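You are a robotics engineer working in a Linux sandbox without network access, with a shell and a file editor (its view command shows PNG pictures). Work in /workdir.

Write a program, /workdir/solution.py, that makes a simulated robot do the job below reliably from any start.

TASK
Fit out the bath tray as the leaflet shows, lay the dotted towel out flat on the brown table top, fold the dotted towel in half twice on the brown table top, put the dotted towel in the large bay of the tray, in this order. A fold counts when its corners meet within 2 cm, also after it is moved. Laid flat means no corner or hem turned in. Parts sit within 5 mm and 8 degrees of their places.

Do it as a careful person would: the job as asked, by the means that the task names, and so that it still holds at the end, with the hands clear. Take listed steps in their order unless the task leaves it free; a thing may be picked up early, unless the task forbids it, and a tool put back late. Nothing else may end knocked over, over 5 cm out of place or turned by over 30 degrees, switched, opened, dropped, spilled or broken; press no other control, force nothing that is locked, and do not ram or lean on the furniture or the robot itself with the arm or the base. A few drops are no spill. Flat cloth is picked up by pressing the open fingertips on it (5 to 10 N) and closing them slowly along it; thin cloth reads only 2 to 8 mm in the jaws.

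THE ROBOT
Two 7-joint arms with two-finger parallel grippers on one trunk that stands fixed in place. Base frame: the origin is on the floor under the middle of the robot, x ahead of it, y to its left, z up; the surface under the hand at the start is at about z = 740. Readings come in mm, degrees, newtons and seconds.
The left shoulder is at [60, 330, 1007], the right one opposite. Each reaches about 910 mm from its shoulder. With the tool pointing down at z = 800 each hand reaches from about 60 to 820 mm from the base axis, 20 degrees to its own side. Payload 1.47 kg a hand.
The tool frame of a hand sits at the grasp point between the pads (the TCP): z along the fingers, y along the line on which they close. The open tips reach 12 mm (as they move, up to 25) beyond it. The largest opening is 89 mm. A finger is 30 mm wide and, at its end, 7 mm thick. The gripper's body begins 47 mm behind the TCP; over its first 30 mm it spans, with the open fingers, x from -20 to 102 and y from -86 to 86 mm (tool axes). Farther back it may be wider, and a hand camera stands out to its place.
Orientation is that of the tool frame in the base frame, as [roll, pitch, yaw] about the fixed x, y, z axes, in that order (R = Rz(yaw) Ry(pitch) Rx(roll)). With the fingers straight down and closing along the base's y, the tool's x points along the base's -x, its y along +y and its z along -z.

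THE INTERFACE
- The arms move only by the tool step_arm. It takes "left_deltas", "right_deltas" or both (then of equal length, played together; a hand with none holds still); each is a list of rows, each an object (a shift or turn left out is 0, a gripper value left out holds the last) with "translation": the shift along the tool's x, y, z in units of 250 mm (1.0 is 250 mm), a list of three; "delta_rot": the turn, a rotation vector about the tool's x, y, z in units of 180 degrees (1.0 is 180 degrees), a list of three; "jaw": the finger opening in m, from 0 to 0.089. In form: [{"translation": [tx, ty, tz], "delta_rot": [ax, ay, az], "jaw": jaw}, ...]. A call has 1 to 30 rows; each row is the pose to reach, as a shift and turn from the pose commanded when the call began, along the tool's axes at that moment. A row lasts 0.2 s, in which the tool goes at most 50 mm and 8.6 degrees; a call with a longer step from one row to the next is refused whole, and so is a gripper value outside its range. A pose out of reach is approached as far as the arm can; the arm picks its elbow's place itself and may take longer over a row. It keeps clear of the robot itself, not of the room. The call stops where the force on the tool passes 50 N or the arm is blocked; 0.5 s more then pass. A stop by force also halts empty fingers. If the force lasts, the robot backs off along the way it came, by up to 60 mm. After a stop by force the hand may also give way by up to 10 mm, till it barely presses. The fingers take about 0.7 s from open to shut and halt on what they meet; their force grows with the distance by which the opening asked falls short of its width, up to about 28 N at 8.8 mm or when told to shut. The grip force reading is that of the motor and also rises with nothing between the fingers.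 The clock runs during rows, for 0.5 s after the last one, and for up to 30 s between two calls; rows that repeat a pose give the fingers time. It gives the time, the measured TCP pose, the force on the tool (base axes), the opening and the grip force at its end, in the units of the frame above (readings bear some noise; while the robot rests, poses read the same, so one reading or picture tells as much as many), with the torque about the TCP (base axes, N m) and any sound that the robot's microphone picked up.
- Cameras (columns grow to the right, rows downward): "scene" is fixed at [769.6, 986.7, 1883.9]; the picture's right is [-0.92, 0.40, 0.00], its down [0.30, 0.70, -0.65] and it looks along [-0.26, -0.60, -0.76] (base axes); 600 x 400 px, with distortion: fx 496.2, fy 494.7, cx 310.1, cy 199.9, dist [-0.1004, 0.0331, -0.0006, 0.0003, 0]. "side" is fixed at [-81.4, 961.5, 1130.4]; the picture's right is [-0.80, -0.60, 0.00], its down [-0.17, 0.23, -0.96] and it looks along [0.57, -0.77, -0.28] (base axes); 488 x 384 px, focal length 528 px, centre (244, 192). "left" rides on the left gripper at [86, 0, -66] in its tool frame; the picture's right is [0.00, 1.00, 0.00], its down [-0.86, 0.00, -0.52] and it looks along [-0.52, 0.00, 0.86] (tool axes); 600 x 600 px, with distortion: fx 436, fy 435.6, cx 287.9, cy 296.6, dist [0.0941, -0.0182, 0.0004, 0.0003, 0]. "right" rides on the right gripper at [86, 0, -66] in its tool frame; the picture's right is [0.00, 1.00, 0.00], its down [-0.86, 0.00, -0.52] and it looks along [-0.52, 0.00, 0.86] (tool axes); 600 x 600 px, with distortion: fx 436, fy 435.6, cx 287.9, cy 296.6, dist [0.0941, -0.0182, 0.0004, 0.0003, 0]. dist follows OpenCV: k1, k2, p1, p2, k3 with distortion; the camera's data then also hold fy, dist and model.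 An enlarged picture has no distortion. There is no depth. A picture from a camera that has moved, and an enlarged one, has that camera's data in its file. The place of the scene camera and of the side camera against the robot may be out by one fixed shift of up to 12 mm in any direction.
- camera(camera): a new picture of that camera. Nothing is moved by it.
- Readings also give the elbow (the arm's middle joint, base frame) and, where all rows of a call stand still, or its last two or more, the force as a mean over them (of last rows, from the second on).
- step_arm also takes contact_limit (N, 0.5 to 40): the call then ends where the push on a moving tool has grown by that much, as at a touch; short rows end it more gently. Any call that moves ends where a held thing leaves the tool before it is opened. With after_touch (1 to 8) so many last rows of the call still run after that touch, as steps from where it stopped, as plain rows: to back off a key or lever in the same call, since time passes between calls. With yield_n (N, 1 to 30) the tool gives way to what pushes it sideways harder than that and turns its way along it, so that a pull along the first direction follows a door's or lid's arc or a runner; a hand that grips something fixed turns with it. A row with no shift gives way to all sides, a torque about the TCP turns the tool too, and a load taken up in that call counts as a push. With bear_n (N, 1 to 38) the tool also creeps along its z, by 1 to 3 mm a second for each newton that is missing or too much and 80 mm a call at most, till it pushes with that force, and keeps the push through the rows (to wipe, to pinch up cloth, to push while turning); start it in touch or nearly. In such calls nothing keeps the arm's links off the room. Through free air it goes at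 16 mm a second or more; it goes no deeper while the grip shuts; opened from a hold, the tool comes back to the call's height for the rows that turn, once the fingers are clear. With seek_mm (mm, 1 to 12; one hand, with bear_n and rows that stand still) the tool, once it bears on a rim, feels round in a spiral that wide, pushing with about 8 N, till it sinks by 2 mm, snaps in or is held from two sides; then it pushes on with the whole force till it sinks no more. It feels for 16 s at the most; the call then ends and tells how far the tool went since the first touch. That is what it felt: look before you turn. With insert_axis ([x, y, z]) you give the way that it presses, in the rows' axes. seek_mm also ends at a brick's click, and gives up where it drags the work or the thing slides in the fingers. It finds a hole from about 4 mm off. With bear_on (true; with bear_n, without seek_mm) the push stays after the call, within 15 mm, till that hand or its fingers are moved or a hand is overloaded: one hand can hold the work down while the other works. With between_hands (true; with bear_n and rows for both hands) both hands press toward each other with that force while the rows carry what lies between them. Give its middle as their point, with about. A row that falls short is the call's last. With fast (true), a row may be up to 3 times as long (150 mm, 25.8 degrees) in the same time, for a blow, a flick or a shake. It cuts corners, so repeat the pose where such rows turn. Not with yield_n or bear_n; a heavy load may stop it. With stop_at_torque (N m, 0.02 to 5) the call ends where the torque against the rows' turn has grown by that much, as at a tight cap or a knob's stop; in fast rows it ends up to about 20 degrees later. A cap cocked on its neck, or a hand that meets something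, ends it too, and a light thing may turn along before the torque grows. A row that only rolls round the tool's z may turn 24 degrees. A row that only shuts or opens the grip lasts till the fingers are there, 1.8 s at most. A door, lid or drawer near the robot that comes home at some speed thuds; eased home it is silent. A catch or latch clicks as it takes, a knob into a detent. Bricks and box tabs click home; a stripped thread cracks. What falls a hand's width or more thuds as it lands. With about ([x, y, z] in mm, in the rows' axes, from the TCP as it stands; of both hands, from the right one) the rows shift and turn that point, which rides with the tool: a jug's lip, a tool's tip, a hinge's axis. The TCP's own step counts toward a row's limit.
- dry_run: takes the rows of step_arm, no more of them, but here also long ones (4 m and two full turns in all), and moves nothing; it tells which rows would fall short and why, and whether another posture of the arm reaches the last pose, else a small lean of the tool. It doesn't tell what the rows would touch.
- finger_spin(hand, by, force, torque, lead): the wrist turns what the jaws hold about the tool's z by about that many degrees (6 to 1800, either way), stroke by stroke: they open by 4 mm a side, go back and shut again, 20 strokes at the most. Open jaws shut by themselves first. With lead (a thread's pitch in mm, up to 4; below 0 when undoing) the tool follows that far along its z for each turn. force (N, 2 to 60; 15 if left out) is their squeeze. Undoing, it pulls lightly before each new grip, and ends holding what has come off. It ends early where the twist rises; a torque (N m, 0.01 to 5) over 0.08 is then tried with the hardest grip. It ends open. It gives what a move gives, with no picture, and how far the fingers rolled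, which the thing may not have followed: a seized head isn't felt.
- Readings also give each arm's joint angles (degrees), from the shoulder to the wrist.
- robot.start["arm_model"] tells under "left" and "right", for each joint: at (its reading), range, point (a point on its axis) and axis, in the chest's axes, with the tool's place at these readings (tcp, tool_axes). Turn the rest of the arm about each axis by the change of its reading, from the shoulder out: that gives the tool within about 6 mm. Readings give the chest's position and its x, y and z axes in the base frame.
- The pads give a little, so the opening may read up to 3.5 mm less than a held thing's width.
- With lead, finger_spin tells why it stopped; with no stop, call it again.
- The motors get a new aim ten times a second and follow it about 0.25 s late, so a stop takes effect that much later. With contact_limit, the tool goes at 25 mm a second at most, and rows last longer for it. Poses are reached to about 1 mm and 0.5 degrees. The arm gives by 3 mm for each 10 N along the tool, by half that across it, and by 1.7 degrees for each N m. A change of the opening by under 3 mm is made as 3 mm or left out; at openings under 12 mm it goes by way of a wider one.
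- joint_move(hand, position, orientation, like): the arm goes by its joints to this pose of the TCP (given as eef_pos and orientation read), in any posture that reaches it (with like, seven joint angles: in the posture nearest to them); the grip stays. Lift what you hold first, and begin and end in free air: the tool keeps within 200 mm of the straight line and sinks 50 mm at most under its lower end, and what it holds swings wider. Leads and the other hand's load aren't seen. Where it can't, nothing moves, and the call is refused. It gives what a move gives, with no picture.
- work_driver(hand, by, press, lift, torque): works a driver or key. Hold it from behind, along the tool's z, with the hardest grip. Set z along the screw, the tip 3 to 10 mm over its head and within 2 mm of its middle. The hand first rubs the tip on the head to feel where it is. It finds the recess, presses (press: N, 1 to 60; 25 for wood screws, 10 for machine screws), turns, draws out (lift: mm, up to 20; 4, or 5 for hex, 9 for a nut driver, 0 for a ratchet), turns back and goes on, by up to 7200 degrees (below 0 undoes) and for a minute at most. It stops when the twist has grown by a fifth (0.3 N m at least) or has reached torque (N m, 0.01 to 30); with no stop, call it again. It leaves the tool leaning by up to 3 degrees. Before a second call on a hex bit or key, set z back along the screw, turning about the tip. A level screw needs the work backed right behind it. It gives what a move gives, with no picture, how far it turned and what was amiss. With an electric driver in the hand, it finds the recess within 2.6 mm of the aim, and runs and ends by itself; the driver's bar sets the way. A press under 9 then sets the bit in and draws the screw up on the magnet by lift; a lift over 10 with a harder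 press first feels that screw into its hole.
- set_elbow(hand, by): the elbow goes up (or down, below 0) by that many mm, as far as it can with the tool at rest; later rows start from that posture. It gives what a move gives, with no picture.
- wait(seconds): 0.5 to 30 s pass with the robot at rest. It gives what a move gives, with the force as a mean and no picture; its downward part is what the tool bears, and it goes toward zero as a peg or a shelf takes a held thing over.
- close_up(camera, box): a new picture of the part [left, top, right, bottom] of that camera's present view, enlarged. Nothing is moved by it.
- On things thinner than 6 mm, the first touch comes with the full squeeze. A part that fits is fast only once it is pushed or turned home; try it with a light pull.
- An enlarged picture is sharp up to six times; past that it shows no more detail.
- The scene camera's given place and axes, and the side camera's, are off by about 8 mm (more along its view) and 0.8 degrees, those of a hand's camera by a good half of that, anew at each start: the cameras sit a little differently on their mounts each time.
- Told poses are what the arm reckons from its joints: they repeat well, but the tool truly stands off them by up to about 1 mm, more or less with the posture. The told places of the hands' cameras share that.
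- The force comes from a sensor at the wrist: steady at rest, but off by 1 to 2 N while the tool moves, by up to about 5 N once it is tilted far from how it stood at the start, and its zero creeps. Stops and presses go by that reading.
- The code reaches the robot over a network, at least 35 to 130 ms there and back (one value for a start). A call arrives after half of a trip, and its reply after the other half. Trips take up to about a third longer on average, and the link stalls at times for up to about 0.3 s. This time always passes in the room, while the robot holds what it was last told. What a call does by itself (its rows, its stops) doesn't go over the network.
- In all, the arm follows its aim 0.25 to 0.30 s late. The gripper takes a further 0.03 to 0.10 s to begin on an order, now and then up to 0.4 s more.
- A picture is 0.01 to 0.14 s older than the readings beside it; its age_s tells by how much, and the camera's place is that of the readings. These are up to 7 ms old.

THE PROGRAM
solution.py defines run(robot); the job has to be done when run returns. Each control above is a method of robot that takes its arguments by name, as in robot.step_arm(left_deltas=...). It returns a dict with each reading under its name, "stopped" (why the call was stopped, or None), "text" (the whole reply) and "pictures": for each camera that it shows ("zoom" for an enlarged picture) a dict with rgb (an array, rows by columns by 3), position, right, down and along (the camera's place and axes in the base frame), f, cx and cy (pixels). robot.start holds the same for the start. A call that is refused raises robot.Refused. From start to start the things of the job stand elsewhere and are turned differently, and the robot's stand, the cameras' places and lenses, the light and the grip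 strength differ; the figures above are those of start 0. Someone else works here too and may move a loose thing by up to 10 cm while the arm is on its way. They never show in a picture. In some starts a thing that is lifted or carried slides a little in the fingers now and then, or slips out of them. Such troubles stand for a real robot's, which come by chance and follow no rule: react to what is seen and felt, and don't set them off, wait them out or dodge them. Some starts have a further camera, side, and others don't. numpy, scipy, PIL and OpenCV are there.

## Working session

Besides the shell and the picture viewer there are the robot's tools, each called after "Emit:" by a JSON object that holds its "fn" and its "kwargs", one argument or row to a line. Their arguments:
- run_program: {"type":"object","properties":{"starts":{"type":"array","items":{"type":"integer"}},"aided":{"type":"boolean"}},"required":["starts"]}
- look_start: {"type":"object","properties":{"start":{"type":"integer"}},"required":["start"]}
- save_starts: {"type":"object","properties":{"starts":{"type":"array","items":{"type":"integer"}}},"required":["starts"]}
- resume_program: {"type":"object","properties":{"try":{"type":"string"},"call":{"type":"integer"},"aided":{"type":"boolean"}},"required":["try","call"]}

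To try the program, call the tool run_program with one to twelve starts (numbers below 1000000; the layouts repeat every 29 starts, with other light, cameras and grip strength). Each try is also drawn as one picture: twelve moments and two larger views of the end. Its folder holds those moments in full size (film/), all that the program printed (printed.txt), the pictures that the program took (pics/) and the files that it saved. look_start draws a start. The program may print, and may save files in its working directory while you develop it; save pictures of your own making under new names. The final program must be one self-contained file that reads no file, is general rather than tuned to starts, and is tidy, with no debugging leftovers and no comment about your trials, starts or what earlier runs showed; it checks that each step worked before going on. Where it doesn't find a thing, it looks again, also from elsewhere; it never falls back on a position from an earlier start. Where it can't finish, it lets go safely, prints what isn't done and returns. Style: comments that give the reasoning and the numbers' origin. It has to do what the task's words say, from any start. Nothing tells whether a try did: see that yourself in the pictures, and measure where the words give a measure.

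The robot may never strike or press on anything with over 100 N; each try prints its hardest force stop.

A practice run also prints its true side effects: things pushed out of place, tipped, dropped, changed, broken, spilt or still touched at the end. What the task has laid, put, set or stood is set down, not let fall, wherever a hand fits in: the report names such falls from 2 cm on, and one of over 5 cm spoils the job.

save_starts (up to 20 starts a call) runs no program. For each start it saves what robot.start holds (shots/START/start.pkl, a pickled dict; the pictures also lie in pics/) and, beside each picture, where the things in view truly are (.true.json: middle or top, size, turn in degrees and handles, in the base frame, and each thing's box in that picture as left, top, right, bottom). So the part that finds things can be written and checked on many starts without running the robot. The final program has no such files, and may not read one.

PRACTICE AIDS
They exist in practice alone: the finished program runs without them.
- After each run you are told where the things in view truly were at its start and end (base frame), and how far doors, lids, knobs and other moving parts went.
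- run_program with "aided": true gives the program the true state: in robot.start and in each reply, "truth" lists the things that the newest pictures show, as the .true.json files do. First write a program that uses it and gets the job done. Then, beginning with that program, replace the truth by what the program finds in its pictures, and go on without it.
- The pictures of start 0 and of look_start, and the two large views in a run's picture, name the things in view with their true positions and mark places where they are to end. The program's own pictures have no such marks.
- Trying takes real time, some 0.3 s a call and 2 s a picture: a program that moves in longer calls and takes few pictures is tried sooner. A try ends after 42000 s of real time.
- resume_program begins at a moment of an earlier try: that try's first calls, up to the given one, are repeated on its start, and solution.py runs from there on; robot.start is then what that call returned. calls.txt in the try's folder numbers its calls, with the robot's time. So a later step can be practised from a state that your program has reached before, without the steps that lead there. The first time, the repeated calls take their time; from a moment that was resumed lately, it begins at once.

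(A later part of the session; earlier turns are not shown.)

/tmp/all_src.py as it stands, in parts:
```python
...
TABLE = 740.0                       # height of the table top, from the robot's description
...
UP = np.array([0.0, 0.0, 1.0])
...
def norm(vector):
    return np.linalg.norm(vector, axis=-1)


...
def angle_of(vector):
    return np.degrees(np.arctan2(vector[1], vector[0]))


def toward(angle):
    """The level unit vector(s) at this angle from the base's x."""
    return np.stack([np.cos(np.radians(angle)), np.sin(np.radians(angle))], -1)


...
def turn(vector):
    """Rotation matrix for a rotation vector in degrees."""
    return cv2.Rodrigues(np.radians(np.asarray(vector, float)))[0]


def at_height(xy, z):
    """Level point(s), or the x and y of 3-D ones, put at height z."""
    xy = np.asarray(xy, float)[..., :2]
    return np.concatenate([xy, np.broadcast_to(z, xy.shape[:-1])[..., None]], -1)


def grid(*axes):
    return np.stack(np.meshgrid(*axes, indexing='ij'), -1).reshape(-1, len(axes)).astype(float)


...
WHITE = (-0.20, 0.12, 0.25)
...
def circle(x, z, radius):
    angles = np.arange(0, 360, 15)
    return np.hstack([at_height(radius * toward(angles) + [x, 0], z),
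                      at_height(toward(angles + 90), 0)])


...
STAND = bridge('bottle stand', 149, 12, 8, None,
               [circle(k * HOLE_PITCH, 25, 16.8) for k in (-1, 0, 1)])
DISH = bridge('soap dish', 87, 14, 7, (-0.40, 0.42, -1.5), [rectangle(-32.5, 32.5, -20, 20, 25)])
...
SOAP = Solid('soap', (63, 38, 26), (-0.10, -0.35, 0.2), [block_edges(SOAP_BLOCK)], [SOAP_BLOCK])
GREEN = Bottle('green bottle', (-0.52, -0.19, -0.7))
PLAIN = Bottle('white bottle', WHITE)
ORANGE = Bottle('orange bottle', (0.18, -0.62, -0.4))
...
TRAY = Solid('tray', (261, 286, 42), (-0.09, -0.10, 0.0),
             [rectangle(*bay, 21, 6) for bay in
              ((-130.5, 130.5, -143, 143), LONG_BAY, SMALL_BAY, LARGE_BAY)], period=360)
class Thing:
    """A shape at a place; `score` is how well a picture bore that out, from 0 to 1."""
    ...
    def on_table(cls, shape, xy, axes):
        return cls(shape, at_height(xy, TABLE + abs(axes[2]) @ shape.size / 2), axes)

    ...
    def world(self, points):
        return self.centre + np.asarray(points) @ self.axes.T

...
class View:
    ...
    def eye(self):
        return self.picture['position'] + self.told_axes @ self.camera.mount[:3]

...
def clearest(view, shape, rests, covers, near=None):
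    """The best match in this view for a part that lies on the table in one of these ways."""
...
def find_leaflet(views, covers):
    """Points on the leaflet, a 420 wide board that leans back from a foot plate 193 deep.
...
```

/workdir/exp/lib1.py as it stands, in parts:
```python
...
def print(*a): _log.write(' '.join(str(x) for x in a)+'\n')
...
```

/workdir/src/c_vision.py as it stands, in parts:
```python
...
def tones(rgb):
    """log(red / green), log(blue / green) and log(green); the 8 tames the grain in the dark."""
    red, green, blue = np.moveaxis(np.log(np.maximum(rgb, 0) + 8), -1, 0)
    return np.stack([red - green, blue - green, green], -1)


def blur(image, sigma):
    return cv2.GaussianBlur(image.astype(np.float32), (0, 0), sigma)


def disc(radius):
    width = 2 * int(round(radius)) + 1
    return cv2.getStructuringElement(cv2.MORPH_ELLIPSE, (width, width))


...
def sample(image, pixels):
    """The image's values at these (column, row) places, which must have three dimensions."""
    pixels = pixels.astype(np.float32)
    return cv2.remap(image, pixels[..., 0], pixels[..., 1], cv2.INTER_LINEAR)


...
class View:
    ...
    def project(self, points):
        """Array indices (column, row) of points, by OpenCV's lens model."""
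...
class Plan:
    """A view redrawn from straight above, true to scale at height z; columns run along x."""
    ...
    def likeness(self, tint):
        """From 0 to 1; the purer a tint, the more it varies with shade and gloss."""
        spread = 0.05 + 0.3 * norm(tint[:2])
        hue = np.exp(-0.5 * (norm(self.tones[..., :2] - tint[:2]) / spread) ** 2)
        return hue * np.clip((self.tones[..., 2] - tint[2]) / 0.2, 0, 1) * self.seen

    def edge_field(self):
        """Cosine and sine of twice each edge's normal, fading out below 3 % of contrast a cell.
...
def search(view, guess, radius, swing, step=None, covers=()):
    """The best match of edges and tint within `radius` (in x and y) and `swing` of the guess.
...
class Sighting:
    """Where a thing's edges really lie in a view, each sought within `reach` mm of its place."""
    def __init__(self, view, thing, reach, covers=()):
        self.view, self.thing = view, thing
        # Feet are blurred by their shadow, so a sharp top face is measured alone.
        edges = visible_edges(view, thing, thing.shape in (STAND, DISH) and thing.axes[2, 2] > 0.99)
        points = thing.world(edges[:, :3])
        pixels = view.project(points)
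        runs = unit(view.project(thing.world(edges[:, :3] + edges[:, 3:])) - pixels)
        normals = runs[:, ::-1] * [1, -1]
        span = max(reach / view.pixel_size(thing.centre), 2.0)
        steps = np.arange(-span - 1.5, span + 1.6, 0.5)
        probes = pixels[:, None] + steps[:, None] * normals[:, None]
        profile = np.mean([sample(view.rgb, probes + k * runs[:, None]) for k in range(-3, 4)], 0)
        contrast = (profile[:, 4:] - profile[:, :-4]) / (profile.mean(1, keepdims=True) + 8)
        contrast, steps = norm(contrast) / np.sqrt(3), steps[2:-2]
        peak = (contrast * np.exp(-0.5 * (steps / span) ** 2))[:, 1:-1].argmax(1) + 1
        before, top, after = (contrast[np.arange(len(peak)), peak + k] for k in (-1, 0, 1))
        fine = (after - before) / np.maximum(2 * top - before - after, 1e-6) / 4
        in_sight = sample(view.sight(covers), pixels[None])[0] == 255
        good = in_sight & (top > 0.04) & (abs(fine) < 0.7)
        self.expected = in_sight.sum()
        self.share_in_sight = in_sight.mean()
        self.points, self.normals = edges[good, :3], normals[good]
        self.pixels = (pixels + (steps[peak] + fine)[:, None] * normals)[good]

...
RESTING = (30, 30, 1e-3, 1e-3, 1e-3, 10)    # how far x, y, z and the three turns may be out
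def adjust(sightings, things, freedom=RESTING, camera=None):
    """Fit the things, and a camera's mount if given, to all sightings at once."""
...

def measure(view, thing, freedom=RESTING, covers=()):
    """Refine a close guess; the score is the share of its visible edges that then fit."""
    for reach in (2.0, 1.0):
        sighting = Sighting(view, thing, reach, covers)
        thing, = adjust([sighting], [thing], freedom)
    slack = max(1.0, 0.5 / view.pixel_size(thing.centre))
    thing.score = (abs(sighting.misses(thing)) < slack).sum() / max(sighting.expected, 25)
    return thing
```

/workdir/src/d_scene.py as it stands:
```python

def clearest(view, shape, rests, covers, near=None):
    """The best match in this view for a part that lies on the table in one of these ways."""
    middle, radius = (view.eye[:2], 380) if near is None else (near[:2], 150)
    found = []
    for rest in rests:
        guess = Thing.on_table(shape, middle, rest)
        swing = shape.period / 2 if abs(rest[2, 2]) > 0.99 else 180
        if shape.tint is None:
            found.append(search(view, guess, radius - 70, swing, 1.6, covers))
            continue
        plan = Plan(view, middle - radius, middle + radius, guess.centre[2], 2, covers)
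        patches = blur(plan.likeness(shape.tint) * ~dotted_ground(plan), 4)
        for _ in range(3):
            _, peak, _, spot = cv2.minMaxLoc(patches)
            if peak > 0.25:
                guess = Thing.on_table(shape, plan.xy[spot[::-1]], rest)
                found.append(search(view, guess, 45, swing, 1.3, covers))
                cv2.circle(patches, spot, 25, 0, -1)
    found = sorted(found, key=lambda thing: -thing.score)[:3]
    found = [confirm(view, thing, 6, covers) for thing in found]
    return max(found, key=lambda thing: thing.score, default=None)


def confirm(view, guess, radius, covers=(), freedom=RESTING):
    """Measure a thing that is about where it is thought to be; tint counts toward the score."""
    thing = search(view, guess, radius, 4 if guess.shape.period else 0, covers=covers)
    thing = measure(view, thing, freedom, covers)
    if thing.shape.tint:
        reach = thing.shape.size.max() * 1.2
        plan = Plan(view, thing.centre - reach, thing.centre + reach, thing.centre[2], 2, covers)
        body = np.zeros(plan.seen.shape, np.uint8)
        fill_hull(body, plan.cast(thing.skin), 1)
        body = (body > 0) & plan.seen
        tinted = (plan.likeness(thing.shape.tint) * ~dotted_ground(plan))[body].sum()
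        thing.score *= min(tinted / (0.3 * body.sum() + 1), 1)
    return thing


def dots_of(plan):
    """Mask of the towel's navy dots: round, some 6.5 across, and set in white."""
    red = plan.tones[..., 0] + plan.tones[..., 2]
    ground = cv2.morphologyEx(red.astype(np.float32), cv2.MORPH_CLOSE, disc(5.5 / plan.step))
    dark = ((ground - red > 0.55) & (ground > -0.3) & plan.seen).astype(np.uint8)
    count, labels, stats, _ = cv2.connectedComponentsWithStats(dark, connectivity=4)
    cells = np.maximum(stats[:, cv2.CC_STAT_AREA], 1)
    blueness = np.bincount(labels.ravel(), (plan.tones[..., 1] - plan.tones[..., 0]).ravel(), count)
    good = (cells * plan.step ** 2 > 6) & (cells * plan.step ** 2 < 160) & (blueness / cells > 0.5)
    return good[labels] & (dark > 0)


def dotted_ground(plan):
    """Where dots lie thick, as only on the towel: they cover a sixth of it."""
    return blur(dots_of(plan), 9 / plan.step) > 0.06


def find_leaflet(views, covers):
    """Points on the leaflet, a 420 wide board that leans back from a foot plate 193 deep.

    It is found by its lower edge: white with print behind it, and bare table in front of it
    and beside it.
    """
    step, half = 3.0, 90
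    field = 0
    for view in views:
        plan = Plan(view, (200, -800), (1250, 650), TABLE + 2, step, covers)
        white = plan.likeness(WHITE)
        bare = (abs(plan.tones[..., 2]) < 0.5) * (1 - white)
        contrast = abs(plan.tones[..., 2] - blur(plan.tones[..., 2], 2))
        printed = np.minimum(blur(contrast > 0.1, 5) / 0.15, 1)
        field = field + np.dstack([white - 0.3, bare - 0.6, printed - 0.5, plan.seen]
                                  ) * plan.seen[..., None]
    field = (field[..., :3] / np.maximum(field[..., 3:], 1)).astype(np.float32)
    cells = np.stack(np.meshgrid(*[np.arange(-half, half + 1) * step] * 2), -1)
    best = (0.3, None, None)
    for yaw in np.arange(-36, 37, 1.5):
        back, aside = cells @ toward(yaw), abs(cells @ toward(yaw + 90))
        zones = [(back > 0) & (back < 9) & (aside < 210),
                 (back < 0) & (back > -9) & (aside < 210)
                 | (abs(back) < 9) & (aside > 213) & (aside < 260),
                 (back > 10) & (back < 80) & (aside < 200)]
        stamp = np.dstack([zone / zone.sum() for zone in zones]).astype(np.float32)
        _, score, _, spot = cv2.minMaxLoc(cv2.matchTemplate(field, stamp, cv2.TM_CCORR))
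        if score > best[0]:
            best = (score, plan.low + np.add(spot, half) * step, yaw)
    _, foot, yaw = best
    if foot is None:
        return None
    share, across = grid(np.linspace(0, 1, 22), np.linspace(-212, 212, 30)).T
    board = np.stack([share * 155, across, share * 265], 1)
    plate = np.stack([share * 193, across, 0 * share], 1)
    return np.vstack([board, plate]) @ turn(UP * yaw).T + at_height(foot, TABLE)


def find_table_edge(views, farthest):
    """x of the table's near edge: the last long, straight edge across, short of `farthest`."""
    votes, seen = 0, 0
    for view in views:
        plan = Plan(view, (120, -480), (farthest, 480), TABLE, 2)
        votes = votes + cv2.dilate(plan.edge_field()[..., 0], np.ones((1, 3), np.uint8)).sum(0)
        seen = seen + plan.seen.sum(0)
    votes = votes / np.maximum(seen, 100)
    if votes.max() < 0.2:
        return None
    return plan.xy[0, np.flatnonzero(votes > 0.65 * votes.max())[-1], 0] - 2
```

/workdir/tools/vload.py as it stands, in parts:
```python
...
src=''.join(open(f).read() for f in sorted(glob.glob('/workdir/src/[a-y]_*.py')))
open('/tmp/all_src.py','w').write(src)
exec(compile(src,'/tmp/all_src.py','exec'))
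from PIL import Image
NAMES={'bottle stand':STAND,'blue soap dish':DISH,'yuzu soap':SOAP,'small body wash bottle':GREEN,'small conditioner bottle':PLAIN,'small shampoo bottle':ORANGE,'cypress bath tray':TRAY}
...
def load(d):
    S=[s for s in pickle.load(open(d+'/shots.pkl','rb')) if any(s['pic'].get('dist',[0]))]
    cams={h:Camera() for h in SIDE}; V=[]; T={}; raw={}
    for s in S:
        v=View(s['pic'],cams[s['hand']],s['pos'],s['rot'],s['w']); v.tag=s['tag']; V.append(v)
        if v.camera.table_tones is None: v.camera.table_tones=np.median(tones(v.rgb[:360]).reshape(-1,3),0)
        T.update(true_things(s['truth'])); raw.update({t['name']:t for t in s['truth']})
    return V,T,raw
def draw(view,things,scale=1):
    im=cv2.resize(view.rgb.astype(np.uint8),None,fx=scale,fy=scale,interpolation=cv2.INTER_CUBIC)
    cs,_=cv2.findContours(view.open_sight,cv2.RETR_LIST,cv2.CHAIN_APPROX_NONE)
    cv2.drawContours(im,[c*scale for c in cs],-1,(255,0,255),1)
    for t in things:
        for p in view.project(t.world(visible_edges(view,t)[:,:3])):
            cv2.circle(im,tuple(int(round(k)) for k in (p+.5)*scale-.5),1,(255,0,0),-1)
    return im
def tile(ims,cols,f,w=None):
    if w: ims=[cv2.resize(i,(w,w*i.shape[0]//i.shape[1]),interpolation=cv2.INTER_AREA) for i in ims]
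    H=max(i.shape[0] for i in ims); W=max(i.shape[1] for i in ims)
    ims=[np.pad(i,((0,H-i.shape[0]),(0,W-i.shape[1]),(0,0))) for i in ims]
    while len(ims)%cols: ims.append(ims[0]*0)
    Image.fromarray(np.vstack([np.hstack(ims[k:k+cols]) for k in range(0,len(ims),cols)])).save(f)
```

```bash
cd /workdir; cat > /tmp/t5.py <<'E'
exec(open('/workdir/tools/vload.py').read())
ims=[]
for s,i,sh in [(10,4,PLAIN),(10,0,SOAP),(14,2,STAND),(14,0,PLAIN),(14,2,SOAP),(21,0,PLAIN),(21,4,PLAIN),(7,0,DISH),(10,0,STAND),(21,3,None),(23,0,PLAIN),(17,0,DISH)]:
    V,T,raw=load(f'runs/006_start{s}'); P=find_leaflet(V[:5],[T[TRAY].skin]); v=V[i]
    t=sh and clearest(v,sh,[np.eye(3)],[P,T[TRAY].skin])
    im=draw(v,[t] if t else [])
    if t: print(s,i,sh.name,round(t.score,2),round(search(v,t,3,0).score,2))
    else:
        for p in v.project(P): cv2.circle(im,tuple(int(k) for k in np.clip(p,-999,999)),1,(255,0,0),-1)
    ims.append(im)
tile(ims,4,'/tmp/v/a.png',400)
E
python3 /tmp/t5.py
```

```text
10 4 white bottle 0.64 0.27
10 0 soap 0.67 0.24
14 2 bottle stand 0.63 0.33
14 0 white bottle 0.33 0.25
14 2 soap 0.65 0.25
21 0 white bottle 0.38 0.16
21 4 white bottle 0.75 0.45
7 0 soap dish 0.59 0.25
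10 0 bottle stand 0.46 0.4
23 0 white bottle 0.4 0.14
17 0 soap dish 0.6 0.75
```

View /tmp/v/a.png

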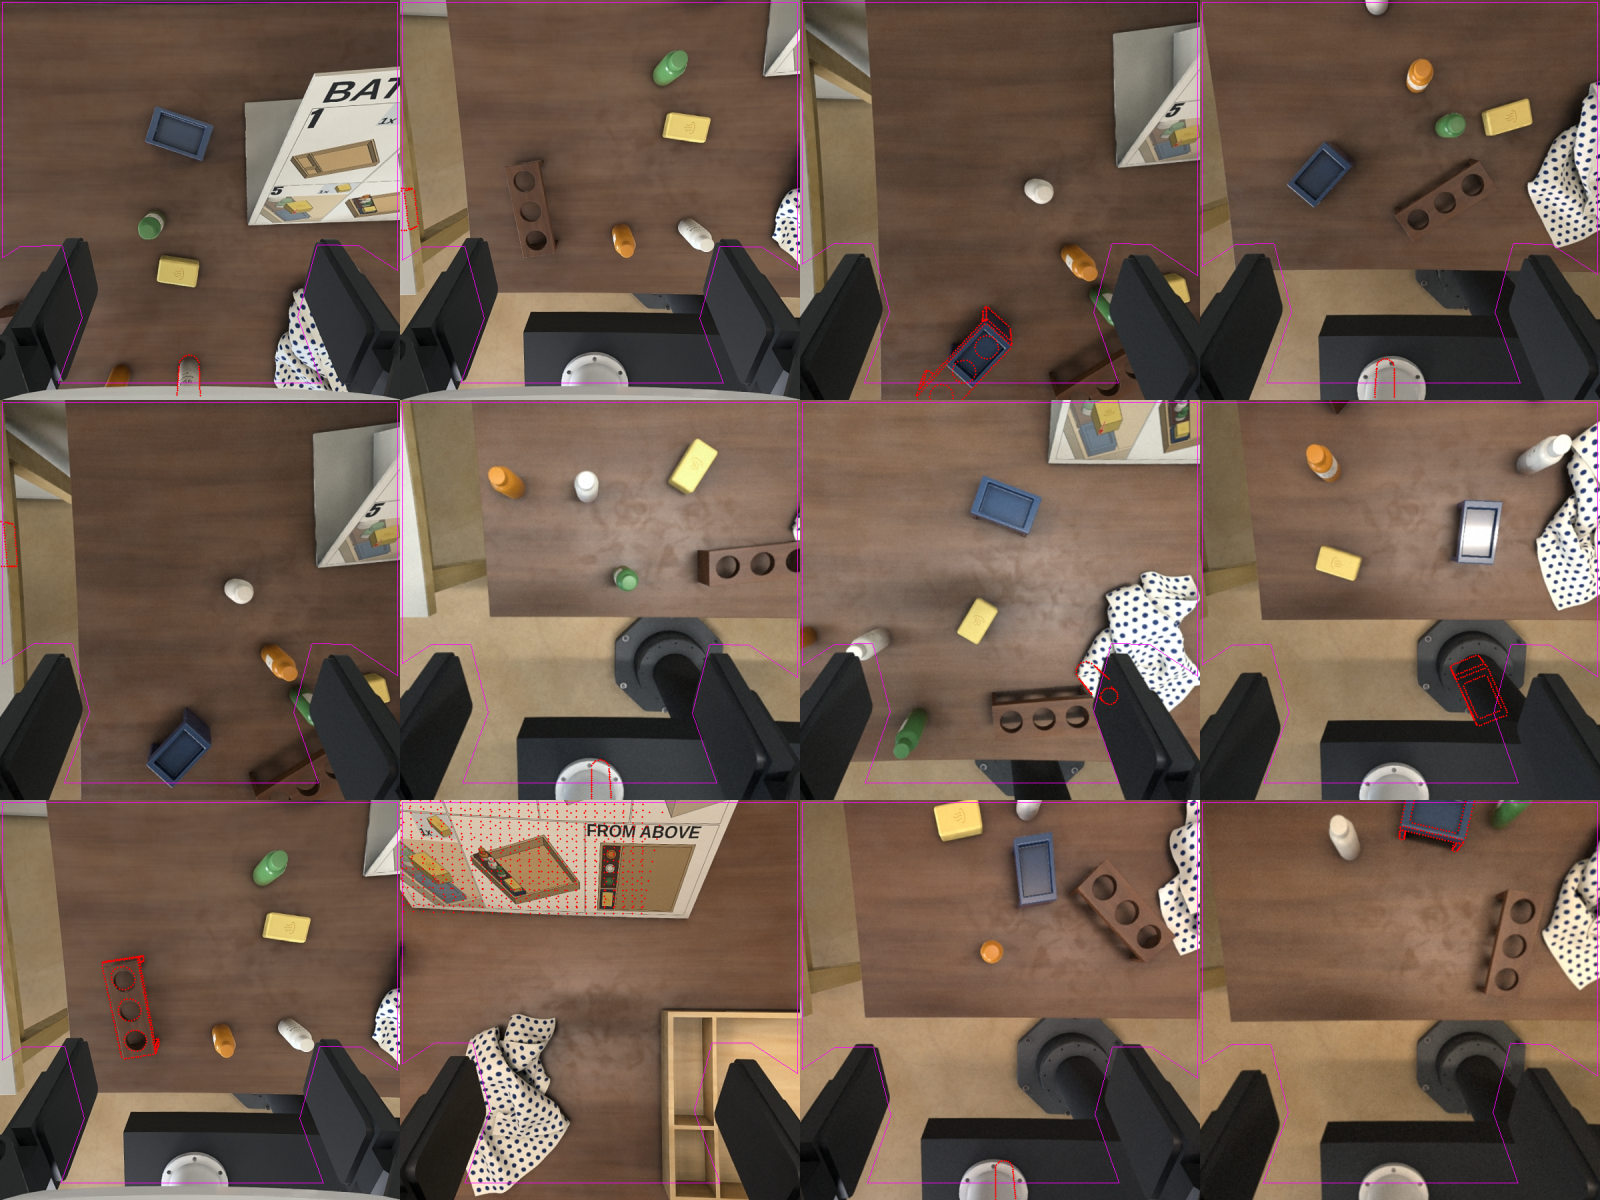

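```bash
cd /workdir; python3 - <<'E'
s=open('src/d_scene.py').read()
a=s.index('def clearest'); b=s.index('def dots_of')
s=s[:a]+'''def confirm(view, guess, radius, covers=(), freedom=RESTING):
    """Measure a thing that is about where it is thought to be."""
    thing = search(view, guess, radius, 4 if guess.shape.period else 0, covers=covers)
    return measure(view, thing, freedom, covers)


def seek(view, shape, rests, low, high, covers):
    """The best match for a part that lies between `low` and `high`, resting in one of the ways."""
    low, high = np.maximum(low, view.eye[:2] - 380), np.minimum(high, view.eye[:2] + 380)
    if (high - low).min() < 130:
        return None
    found = []
    for rest in rests:
        guess = Thing.on_table(shape, (low + high) / 2, rest)
        swing = shape.period / 2 if abs(rest[2, 2]) > 0.99 else 180
        if shape.tint is None:
            found.append(search(view, guess, (high - low) / 2, swing, 1.6, covers))
            continue
        plan = Plan(view, low, high, guess.centre[2], 2, covers)
        tinted = plan.likeness(shape.tint) * ~dotted_ground(plan)
        patches = blur(tinted, 4) - 0.8 * blur(tinted, 20)      # of a part's size, not a wall's
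        for _ in range(4):
            _, peak, _, spot = cv2.minMaxLoc(patches)
            if peak > 0.12:
                guess = Thing.on_table(shape, plan.xy[spot[::-1]], rest)
                found.append(search(view, guess, 45, swing, 1.3, covers))
                cv2.circle(patches, spot, 25, 0, -1)
    found = sorted(found, key=lambda thing: -thing.score)[:3]
    found = [confirm(view, thing, 6, covers) for thing in found]
    return max(found, key=lambda thing: thing.score, default=None)


'''+s[b:]
s=s.replace('''        white = plan.likeness(WHITE)
''','''        white = np.clip((plan.tones[..., 2] - 0.15) / 0.25, 0, 1) * (plan.tones[..., 1] > 0)
''')
a=s.index('def find_table_edge')
s=s[:a]+'''def find_table_edge(views, axis, low, high, inward):
    """The innermost long, straight edge across this axis between `low` and `high`."""
    votes, seen = 0, 0
    for view in views:
        plan = Plan(view, low, high, TABLE, 2)
        across = plan.edge_field()[..., 0] * (-1) ** axis
        votes = votes + (cv2.dilate(across, disc(1)) - 0.05).sum(axis)
        seen = seen + plan.seen.sum(axis)
    votes = votes / np.maximum(seen, 80)
    if votes.max() < 0.25:
        return None
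    return inward * (inward * (low[axis] + 2 * np.flatnonzero(votes > 0.65 * votes.max()))).max()
'''
open('src/d_scene.py','w').write(s)
s=open('src/c_vision.py').read()
a=s.index('def measure')
s=s[:a]+'''def measure(view, thing, freedom=RESTING, covers=()):
    """Refine a close guess, and score it as a search would."""
    for reach in (2.0, 1.0):
        thing, = adjust([Sighting(view, thing, reach, covers)], [thing], freedom)
    thing.score = search(view, thing, 1, 0, covers=covers).score
    return thing
'''
s=s.replace("        self.expected = in_sight.sum()\n","")
open('src/c_vision.py','w').write(s)
E
cat > /tmp/t4.py <<'E'
exec(open('/workdir/tools/vload.py').read())
np.set_printoptions(precision=2,suppress=True,linewidth=200)
for d in sorted(glob.glob('runs/006_*')):
    V,T,raw=load(d); t0=time.time(); L=raw['leaflet']; tb=raw['brown table top']['top']
    P=find_leaflet(V[:5],[T[TRAY].skin]); a=L['yaw']+90; foot=np.array(L['centre'][:2])-96.5*toward(a)
    e=find_table_edge(V[:2],0,(120,-480),(T[TRAY].centre[0]-155,480),1)
    l=find_table_edge(V[0:3:2],1,(e+10,350),(e+600,800),-1)
    out=f"{d[-7:]} leaf {None if P is None else (np.round(P[:30].mean(0)[:2]-foot).tolist(),round(angle_of(P[29]-P[0])-90-a))} edge {e and e-(tb[0]-345)} {l and l-tb[1]-645}/{tb[1]+645}"
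    for sh in (STAND,GREEN,PLAIN,ORANGE,DISH,SOAP):
        out+=' |'+sh.name[:2]
        for v in V[0:5:2]:
            t=seek(v,sh,[np.eye(3)],np.array([e,-600]),np.array([e+690,l or 700]),[P,T[TRAY].skin])
            out+=' -' if t is None else f' {t.score:.2f}'.replace('0.','.')+(f':{norm(t.centre-T[sh].centre):.0f}' if norm(t.centre-T[sh].centre)<20 else 'X')
    print(out,f'{time.time()-t0:.0f}s')
E
python3 /tmp/t4.py
```

```text
start10 leaf ([-3.0, 1.0], -3) edge 15.0 -11.0/545.0 |bo .41:13 .27X .26X |gr 1.12:2 .22:12 .83:12 |wh 1.00:11 .21X .37X |or .89:11 - -.03X |so .18X .98:6 .99:8 |so 1.21:3 - 1.07:13 8s
start14 leaf ([0.0, 5.0], -2) edge 7.0 1.0/595.0 |bo .59:6 .33X .55:7 |gr 1.20:6 .13:9 .83:7 |wh .64X 1.29:6 1.15:6 |or 1.06:6 .93:6 .98:6 |so 1.17:6 .98:8 -.05X |so 1.38:6 .06X 1.24:7 7s
start17 leaf ([-2.0, -0.0], 0) edge -5.0 81.0/595.0 |bo .62:3 .34X .64:5 |gr .34:3 .75:2 1.26:5 |wh 1.22:4 1.08:4 .70X |or .14X 1.03:3 .83:5 |so .75:4 .83:4 .99:5 |so .00X 1.36:5 1.26:6 8s
_start2 leaf ([-1.0, -15.0], 0) edge -1.0 None/695.0 |bo .54:4 .31X .10X |gr .68:3 - - |wh 1.17:5 .40:4 .81:3 |or .67:4 .15X - |so .36:6 1.15:4 .29:6 |so 1.16:4 .78:2 - 7s
start20 leaf ([-5.0, 3.0], 1) edge -3.0 -3.0/595.0 |bo .64:9 .30X .66:8 |gr 1.09:7 1.01:7 .78:6 |wh 1.22:7 1.13:8 .64X |or 1.14:6 .94:8 .11X |so .37X 1.30:7 .48:7 |so .31:13 1.31:10 1.39:8 8s
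start21 leaf ([3.0, 74.0], 1) edge 1.0 101.0/495.0 |bo .52:6 .20X .56:6 |gr 1.06:4 .66:8 .81:6 |wh 1.23:3 .81:6 .59X |or .99:2 .87:5 .18X |so -.15X .51:6 1.05:3 |so 1.01:4 .45:6 1.27:5 7s
start23 leaf ([1.0, 0.0], 0) edge 1.0 -5.0/545.0 |bo .57:1 .25X .50:5 |gr - - .88:2 |wh .30X 1.12:2 1.10:6 |or .98:2 .82:5 .30X |so .94:3 .68:5 .95:7 |so 1.08:5 1.27:4 1.18:8 8s
start24 leaf ([2.0, 5.0], 0) edge 1.0 7.0/645.0 |bo .56:5 .59:4 .20X |gr .42:5 .96:4 - |wh 1.18:5 1.18:4 .95:2 |or .08X 1.14:6 .84:4 |so .02X 1.10:5 .14X |so 1.24:7 .92:7 1.27:4 7s
start26 leaf ([1.0, -10.0], 0) edge -5.0 85.0/595.0 |bo .55:3 .15X .37:9 |gr 1.17:2 .77:5 .78:7 |wh 1.22:3 1.06:4 .51X |or 1.21:4 .40:10 .06X |so 1.02:5 .73:8 .07X |so 1.06:1 .62:7 1.27:7 7s
_start4 leaf ([13.0, -11.0], 0) edge 3.0 -5.0/545.0 |bo .62:2 .14X .57:4 |gr 1.14:4 .97:4 .88:7 |wh 1.16:3 .34X 1.09:3 |or 1.05:5 1.11:4 .53:7 |so .93:3 .66:0 1.20:4 |so 1.33:3 1.28:2 1.30:5 7s
_start7 leaf ([3.0, 0.0], 0) edge -1.0 1.0/545.0 |bo .33X .68:4 .32X |gr - .20:2 1.12:3 |wh 1.03:6 .14:0 .93:5 |or .93:2 .85:5 - |so .75:5 .08X 1.11:4 |so 1.27:3 1.11:5 - 7s
_start9 leaf ([3.0, -2.0], 2) edge -1.0 1.0/645.0 |bo .45:3 .56:3 .66:1 |gr .90:3 - .76:4 |wh 1.07:1 .77:4 .69X |or .88:4 .26X .77:3 |so .17:4 1.11:2 .11X |so 1.22:2 1.23:2 - 7s
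```

```bash
cd /workdir; python3 - <<'E'
s=open('src/d_scene.py').read()
a=s.index('def find_leaflet')
s=s[:a]+'''def find_leaflet(views, covers):
    """Points on the leaflet, a 420 wide board that leans back from a foot plate 193 deep.

    It is found by its lower edge: a step from dark to pale of just that length, with print
    behind it.
    """
    step, half = 3.0, 90
    field = 0
    for view in views:
        plan = Plan(view, (200, -800), (1250, 650), TABLE + 2, step, covers)
        blue = plan.tones[..., 1] + plan.tones[..., 2]
        pale = np.clip((blue - blur(blue, 4)) / 0.2, -1, 1)
        printed = np.minimum(blur(abs(blue - blur(blue, 2)) > 0.1, 5) / 0.15, 1)
        field = field + np.dstack([pale, printed - 0.6, plan.seen]) * plan.seen[..., None]
    field = (field[..., :2] / np.maximum(field[..., 2:], 1)).astype(np.float32)
    cells = np.stack(np.meshgrid(*[np.arange(-half, half + 1) * step] * 2), -1)
    best = (0.35, None, None)
    for yaw in np.arange(-36, 37, 1.5):
        back, aside = cells @ toward(yaw), abs(cells @ toward(yaw + 90))
        edge = np.sign(back) * (abs(back) < 8) * np.sign(210 - aside) * (aside < 260)
        behind = (back > 10) & (back < 80) & (aside < 200)
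        stamp = np.dstack([edge / abs(edge).sum(), behind / behind.sum()]).astype(np.float32)
        _, score, _, spot = cv2.minMaxLoc(cv2.matchTemplate(field, stamp, cv2.TM_CCORR))
        if score > best[0]:
            best = (score, plan.low + np.add(spot, half) * step, yaw)
    _, foot, yaw = best
    if foot is None:
        return None
    share, across = grid(np.linspace(0, 1, 22), np.linspace(-212, 212, 30)).T
    board = np.stack([share * 155, across, share * 265], 1)
    plate = np.stack([share * 193, across, 0 * share], 1)
    return np.vstack([board, plate]) @ turn(UP * yaw).T + at_height(foot, TABLE)


def find_table_edge(views, farthest):
    """x of the table's near edge: the last long, straight edge across, short of `farthest`."""
    votes, seen = 0, 0
    for view in views:
        plan = Plan(view, (120, -480), (farthest, 480), TABLE, 2)
        votes = votes + cv2.dilate(plan.edge_field()[..., 0], disc(1)).sum(0)
        seen = seen + plan.seen.sum(0)
    votes = votes / np.maximum(seen, 100)
    if votes.max() < 0.2:
        return None
    return plan.xy[0, np.flatnonzero(votes > 0.65 * votes.max())[-1], 0]
'''
open('src/d_scene.py','w').write(s)
E
cat > /tmp/t4.py <<'E'
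exec(open('/workdir/tools/vload.py').read())
np.set_printoptions(precision=1,suppress=True,linewidth=200)
PARTS=(SOAP,DISH,GREEN,ORANGE,PLAIN,STAND)
for d in sorted(glob.glob('runs/006_*')):
    V,T,raw=load(d); t0=time.time(); L=raw['leaflet']; tb=raw['brown table top']['top']
    P=find_leaflet(V[:5],[T[TRAY].skin]); a=L['yaw']+90; foot=np.array(L['centre'][:2])-96.5*toward(a)
    e=find_table_edge(V[:2],T[TRAY].centre[0]-155)
    out=f"{d[-7:]} leaf {None if P is None else (np.round(P[:30].mean(0)[:2]-foot).tolist(),round(angle_of(P[29]-P[0])-90-a))} "
    F={}
    for sh in PARTS:
        c=[seek(v,sh,[np.eye(3)],np.array([e,-600]),np.array([e+690,740]),[P,T[TRAY].skin]+[f.skin for f in F.values()]) for v in V[0:5:2]]
        F[sh]=max((t for t in c if t),key=lambda t:t.score)
    out+=' '.join(f'{t.score:.2f}:{norm(t.centre-T[k].centre):.0f}' for k,t in F.items())
    S=[]; cam=V[0].camera
    for v in V[0:5:2]+V[10:]:
        for k,t in F.items():
            cov=[f.skin for f in F.values() if f is not t and isinstance(f.shape,Bottle)]
            if Sighting(v,t,1).share_in_sight>.5:
                s=confirm(v,t,25,cov)
                if s.score>(.4 if k is STAND else .7): S.append(Sighting(v,s,2,cov))
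        F={t.shape:t for t in adjust(S,list(F.values()),camera=cam)}
    S=[Sighting(s.view,F[s.thing.shape],1.2) for s in S]; F={t.shape:t for t in adjust(S,list(F.values()),camera=cam)}
    out+=f' | {cam.mount} '
    for v in V[10:]:
        k=NAMES[v.tag]; t=confirm(v,F[k],15); out+=f' {k.name[:2]}{t.score:.2f}:{norm(t.centre-T[k].centre):.1f}'
    print(out,f'{time.time()-t0:.0f}s')
tile([draw(v,[confirm(v,F[NAMES[v.tag]],15)],2)[100:900,200:1000] for v in V[10:]],3,'/tmp/v/a.png',520)
E
python3 /tmp/t4.py
```

```text
start10 leaf ([327.0, 463.0], -3) 1.21:3 0.99:8 1.12:2 0.89:11 1.00:11 0.41:13 | [ -3.6   5.7 -19.2  -0.2  -0.3  -0.1]  bo0.60:1.4 or1.03:1.2 wh1.23:0.5 gr1.24:1.1 so1.08:1.2 so1.24:0.9 16s
start14 leaf ([0.0, 5.0], -2) 1.38:6 1.17:6 1.20:6 1.06:6 1.29:6 0.59:6 | [-2.4  1.9 -0.8 -0.5  0.2 -0.1]  bo0.63:2.0 or1.05:1.5 wh1.27:0.9 gr0.98:1.3 so1.17:1.1 so1.36:1.8 16s
start17 leaf ([-2.0, -0.0], 1) 1.36:5 0.99:5 1.26:5 1.03:3 1.22:4 0.64:5 | [-0.  -2.2 -1.1  0.1 -0.   0.4]  bo0.74:1.2 or0.95:1.5 wh1.22:0.5 gr1.06:1.1 so1.09:0.6 so1.28:1.9 17s
_start2 leaf ([-4.0, 12.0], 0) 1.16:4 1.15:4 0.68:3 0.67:4 1.17:5 0.54:4 | [-3.8  2.2 -1.   0.5  0.  -0.3]  bo0.70:0.7 or1.05:0.4 wh1.27:0.8 gr1.08:0.6 so1.14:0.7 so1.40:0.1 12s
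start20 leaf ([-5.0, 3.0], 1) 1.39:8 1.30:7 1.09:7 1.14:6 1.22:7 0.66:8 | [-8.2  7.1  3.1  0.7  0.   0.2]  bo0.58:0.3 or1.02:1.3 wh1.26:1.2 gr1.06:1.2 so1.18:0.7 so1.38:0.9 16s
start21 leaf ([0.0, -10.0], -1) 1.27:5 1.05:3 1.06:4 0.99:2 1.23:3 0.56:6 | [ 3.2  3.  -3.6  0.2 -0.  -0.2]  bo0.62:1.6 or0.91:0.8 wh0.88:1.0 gr0.98:1.4 so1.01:1.1 so1.14:1.1 14s
start23 leaf ([1.0, -3.0], 0) 1.27:4 0.95:7 0.88:2 0.98:2 1.12:2 0.57:1 | [-1.7  6.7 -7.4  0.6 -0.3  0. ]  bo0.69:0.4 or0.97:1.2 wh1.20:0.8 gr0.93:0.5 so1.14:1.1 so1.26:0.1 15s
start24 leaf ([2.0, 5.0], 0) 1.27:4 1.10:5 0.96:4 1.14:6 1.18:5 0.59:4 | [-1.   3.9 -4.2  0.3  0.6  0.6]  bo0.69:0.3 or1.08:2.6 wh1.34:0.1 gr1.11:0.7 so1.09:0.9 so1.42:0.6 15s
start26 leaf ([-2.0, -4.0], 0) 1.27:7 1.02:5 1.17:2 1.21:4 1.22:3 0.55:3 | [ 3.1  1.6  8.9  0.5 -0.2  0.3]  bo0.72:0.3 or1.05:0.8 wh1.18:0.9 gr1.09:0.7 so1.10:0.7 so1.31:1.0 15s
_start4 leaf ([16.0, -35.0], 0) 1.33:3 1.20:4 1.14:4 1.11:4 1.16:3 0.62:2 | [-2.2 -4.6 -5.3 -0.6 -0.1 -0.1]  bo0.64:1.0 or0.98:1.4 wh1.25:1.1 gr0.99:0.8 so1.04:0.8 so1.35:0.4 20s
_start7 leaf ([3.0, -6.0], 0) 1.27:3 1.11:4 1.12:3 0.93:2 1.03:6 0.68:4 | [-1.8 -3.1  3.6 -0.1 -0.3 -0.1]  bo0.61:0.4 or1.06:0.8 wh0.80:1.3 gr0.91:1.5 so1.17:1.6 so1.26:0.9 16s
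_start9 leaf ([-3.0, -8.0], 0) 1.23:2 1.11:2 0.90:3 0.88:4 1.07:1 0.66:1 | [ 0.4 -0.9 -4.3  0.1  0.1 -0.5]  bo0.63:0.8 or1.01:1.1 wh1.33:0.2 gr0.93:1.0 so1.18:0.3 so1.40:0.9 17s
```

View /tmp/v/a.png

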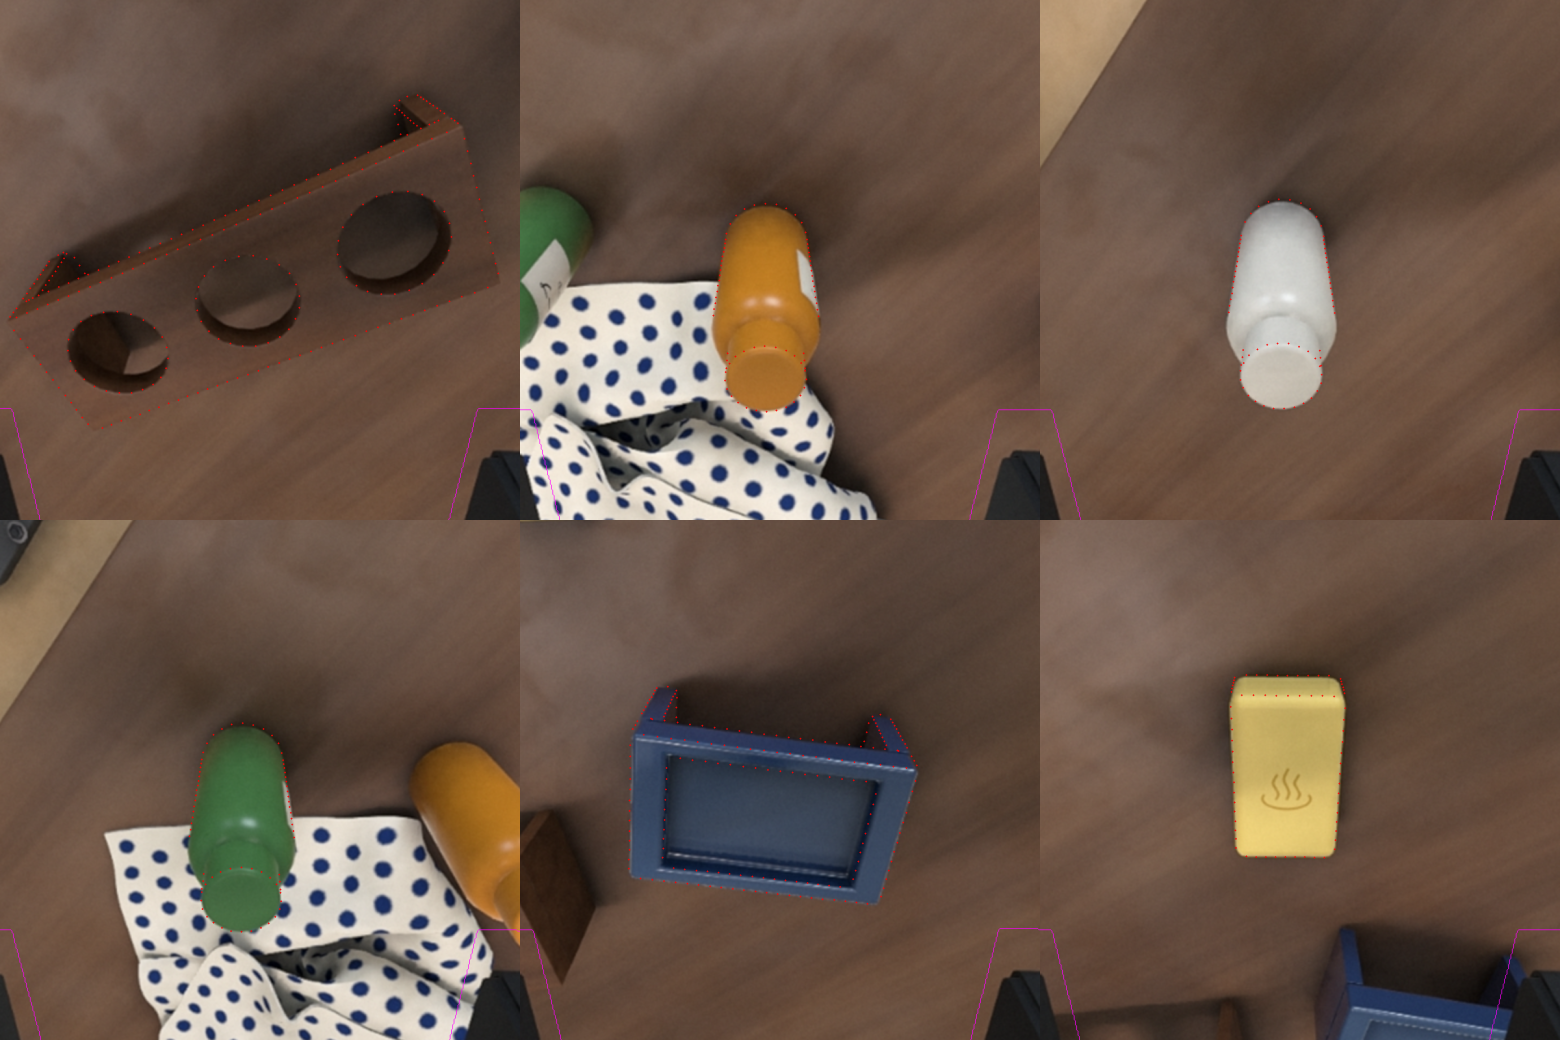

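```bash
cd /workdir; python3 - <<'E'
s=open('src/d_scene.py').read()
a=s.index('def find_leaflet'); b=s.index("    _, foot, yaw = best")
s=s[:a]+'''def find_leaflet(views, low, high, covers):
    """Points on the leaflet, a 420 wide board that leans back from a foot plate 193 deep.

    It is found by its lower edge: a step from dark to pale of just that length, with paper
    behind it and the redder table in front of it and beside it.
    """
    step, half = 3.0, 90
    field = 0
    for view in views:
        plan = Plan(view, low - half * step, high + half * step, TABLE + 2, step, covers)
        blue = plan.tones[..., 1] + plan.tones[..., 2]
        pale = np.clip((blue - blur(blue, 4)) / 0.2, -1, 1)
        paper = np.clip((-0.08 - blur(plan.tones[..., 0], 1)) / 0.04, -1, 1)
        seen = plan.seen & ~dotted_ground(plan) & ((plan.xy > low) & (plan.xy < high)).all(-1)
        field = field + np.dstack([pale, paper, seen]) * seen[..., None]
    field = (field[..., :2] / np.maximum(field[..., 2:], 1)).astype(np.float32)
    cells = np.stack(np.meshgrid(*[np.arange(-half, half + 1) * step] * 2), -1)
    best = (0.6, None, None)
    for yaw in np.arange(-36, 37, 1.5):
        back, aside = cells @ toward(yaw), abs(cells @ toward(yaw + 90))
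        edge = np.sign(back) * (abs(back) < 8) * (aside < 210)
        board = (back > 0) & (back < 40) & (aside < 210)
        around = (back > -12) & (back < 12) & (aside < 260) & ~board
        stamp = np.dstack([edge / abs(edge).sum(), (1.0 * board - around) / board.sum()])
        match = cv2.matchTemplate(field, stamp.astype(np.float32), cv2.TM_CCORR)
        _, score, _, spot = cv2.minMaxLoc(match)
        if score > best[0]:
            best = (score, plan.low + np.add(spot, half) * step, yaw)
'''+s[b:]
open('src/d_scene.py','w').write(s)
E
cat > /tmp/t6.py <<'E'
exec(open('/workdir/tools/vload.py').read().replace("exec(compile(src,","src=src.replace('    _, foot, yaw = best','    _, foot, yaw = best; print(round(_,2),end=\" \")');exec(compile(src,"))
np.set_printoptions(precision=2,suppress=True,linewidth=200)
from scipy.signal import find_peaks
prof={k:0 for k in 'xyr'}; t=np.arange(0,50,.1)
for d in sorted(glob.glob('runs/006_*')):
    V,T,raw=load(d); L=raw['leaflet']
    e=find_table_edge(V[:2],T[TRAY].centre[0]-155)
    P=find_leaflet(V[:5],np.array([e,-600]),np.array([e+690,600]),[T[TRAY].skin]); a=L['yaw']+90; foot=np.array(L['centre'][:2])-96.5*toward(a)
    print(f"{d[-7:]} leaf {None if P is None else (np.round(P[:30].mean(0)[:2]-foot).tolist(),round(angle_of(P[29]-P[0])-90-a))} ")
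    for v in V[10:]:
        k=NAMES[v.tag]
        if k in (DISH,STAND) and 't10' not in d:
            th=confirm(v,T[k],20,freedom=(30,30,10,1,1,10))
            def add(key,pts):
                p=sample(v.rgb,v.project(th.world(pts))).mean(1); g=np.gradient(p,axis=0); prof[key]=prof[key]+norm(g)/p.mean()
            for s in (-1,1):
                if k is DISH:
                    add('x',grid(s*t,np.linspace(-12,12,9),[25]).reshape(-1,9,3)); add('y',grid(s*t,np.linspace(-20,20,9),[25]).reshape(-1,9,3)[...,[1,0,2]])
                else: add('r',grid(s*t,np.linspace(-1,1,9),[25]).reshape(-1,9,3))
for k,p in prof.items(): i,_=find_peaks(p,prominence=p.max()*.08); print(k,[(round(t[j],1),round(float(p[j]/p.max()),2)) for j in i])
E
python3 /tmp/t6.py
```

```text
1.33 start10 leaf ([-3.0, 3.0], -3) 
1.51 start14 leaf ([0.0, 4.0], -2) 
1.59 start17 leaf ([-4.0, -4.0], 0) 
1.7 _start2 leaf ([-4.0, 2.0], 0) 
1.68 start20 leaf ([-7.0, -7.0], 1) 
1.47 start21 leaf ([1.0, -5.0], -1) 
1.79 start23 leaf ([2.0, -4.0], 0) 
1.83 start24 leaf ([0.0, 10.0], 0) 
1.63 start26 leaf ([-2.0, -5.0], 0) 
1.3 _start4 leaf ([112.0, -3.0], 0) 
1.54 _start7 leaf ([4.0, -16.0], 0) 
1.36 _start9 leaf ([-1.0, 3.0], 0) 
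x [(np.float64(25.0), 0.19), (np.float64(26.7), 0.18), (np.float64(28.2), 0.19), (np.float64(31.6), 0.4), (np.float64(32.9), 0.79), (np.float64(39.6), 0.21), (np.float64(42.2), 0.57), (np.float64(42.7), 0.66), (np.float64(43.4), 1.0)]
y [(np.float64(14.5), 0.23), (np.float64(16.4), 0.26), (np.float64(20.4), 0.65), (np.float64(25.2), 0.53), (np.float64(25.9), 1.0), (np.float64(29.7), 0.15)]
r [(np.float64(9.9), 0.24), (np.float64(16.8), 0.8), (np.float64(19.4), 0.14), (np.float64(31.4), 1.0), (np.float64(33.4), 0.24), (np.float64(35.1), 0.19)]
```

```bash
cd /workdir; cat > /tmp/t7.py <<'E'
exec(open('/workdir/tools/vload.py').read().replace("exec(compile(src,","src=src.replace('    _, foot, yaw = best','    _, foot, yaw = best; ims.append(np.hstack([field[...,0],field[...,1]])[80:-80]*127+128)');exec(compile(src,"))
ims=[]
for s in (4,9,10):
    V,T,raw=load(f'runs/006_start{s}')
    e=find_table_edge(V[:2],T[TRAY].centre[0]-155)
    P=find_leaflet(V[:5],np.array([e,-600]),np.array([e+690,600]),[T[TRAY].skin])
tile([np.dstack([i]*3).astype(np.uint8) for i in ims],2,'/tmp/v/a.png',650)
E
python3 /tmp/t7.py
```

```text
(no output)
```

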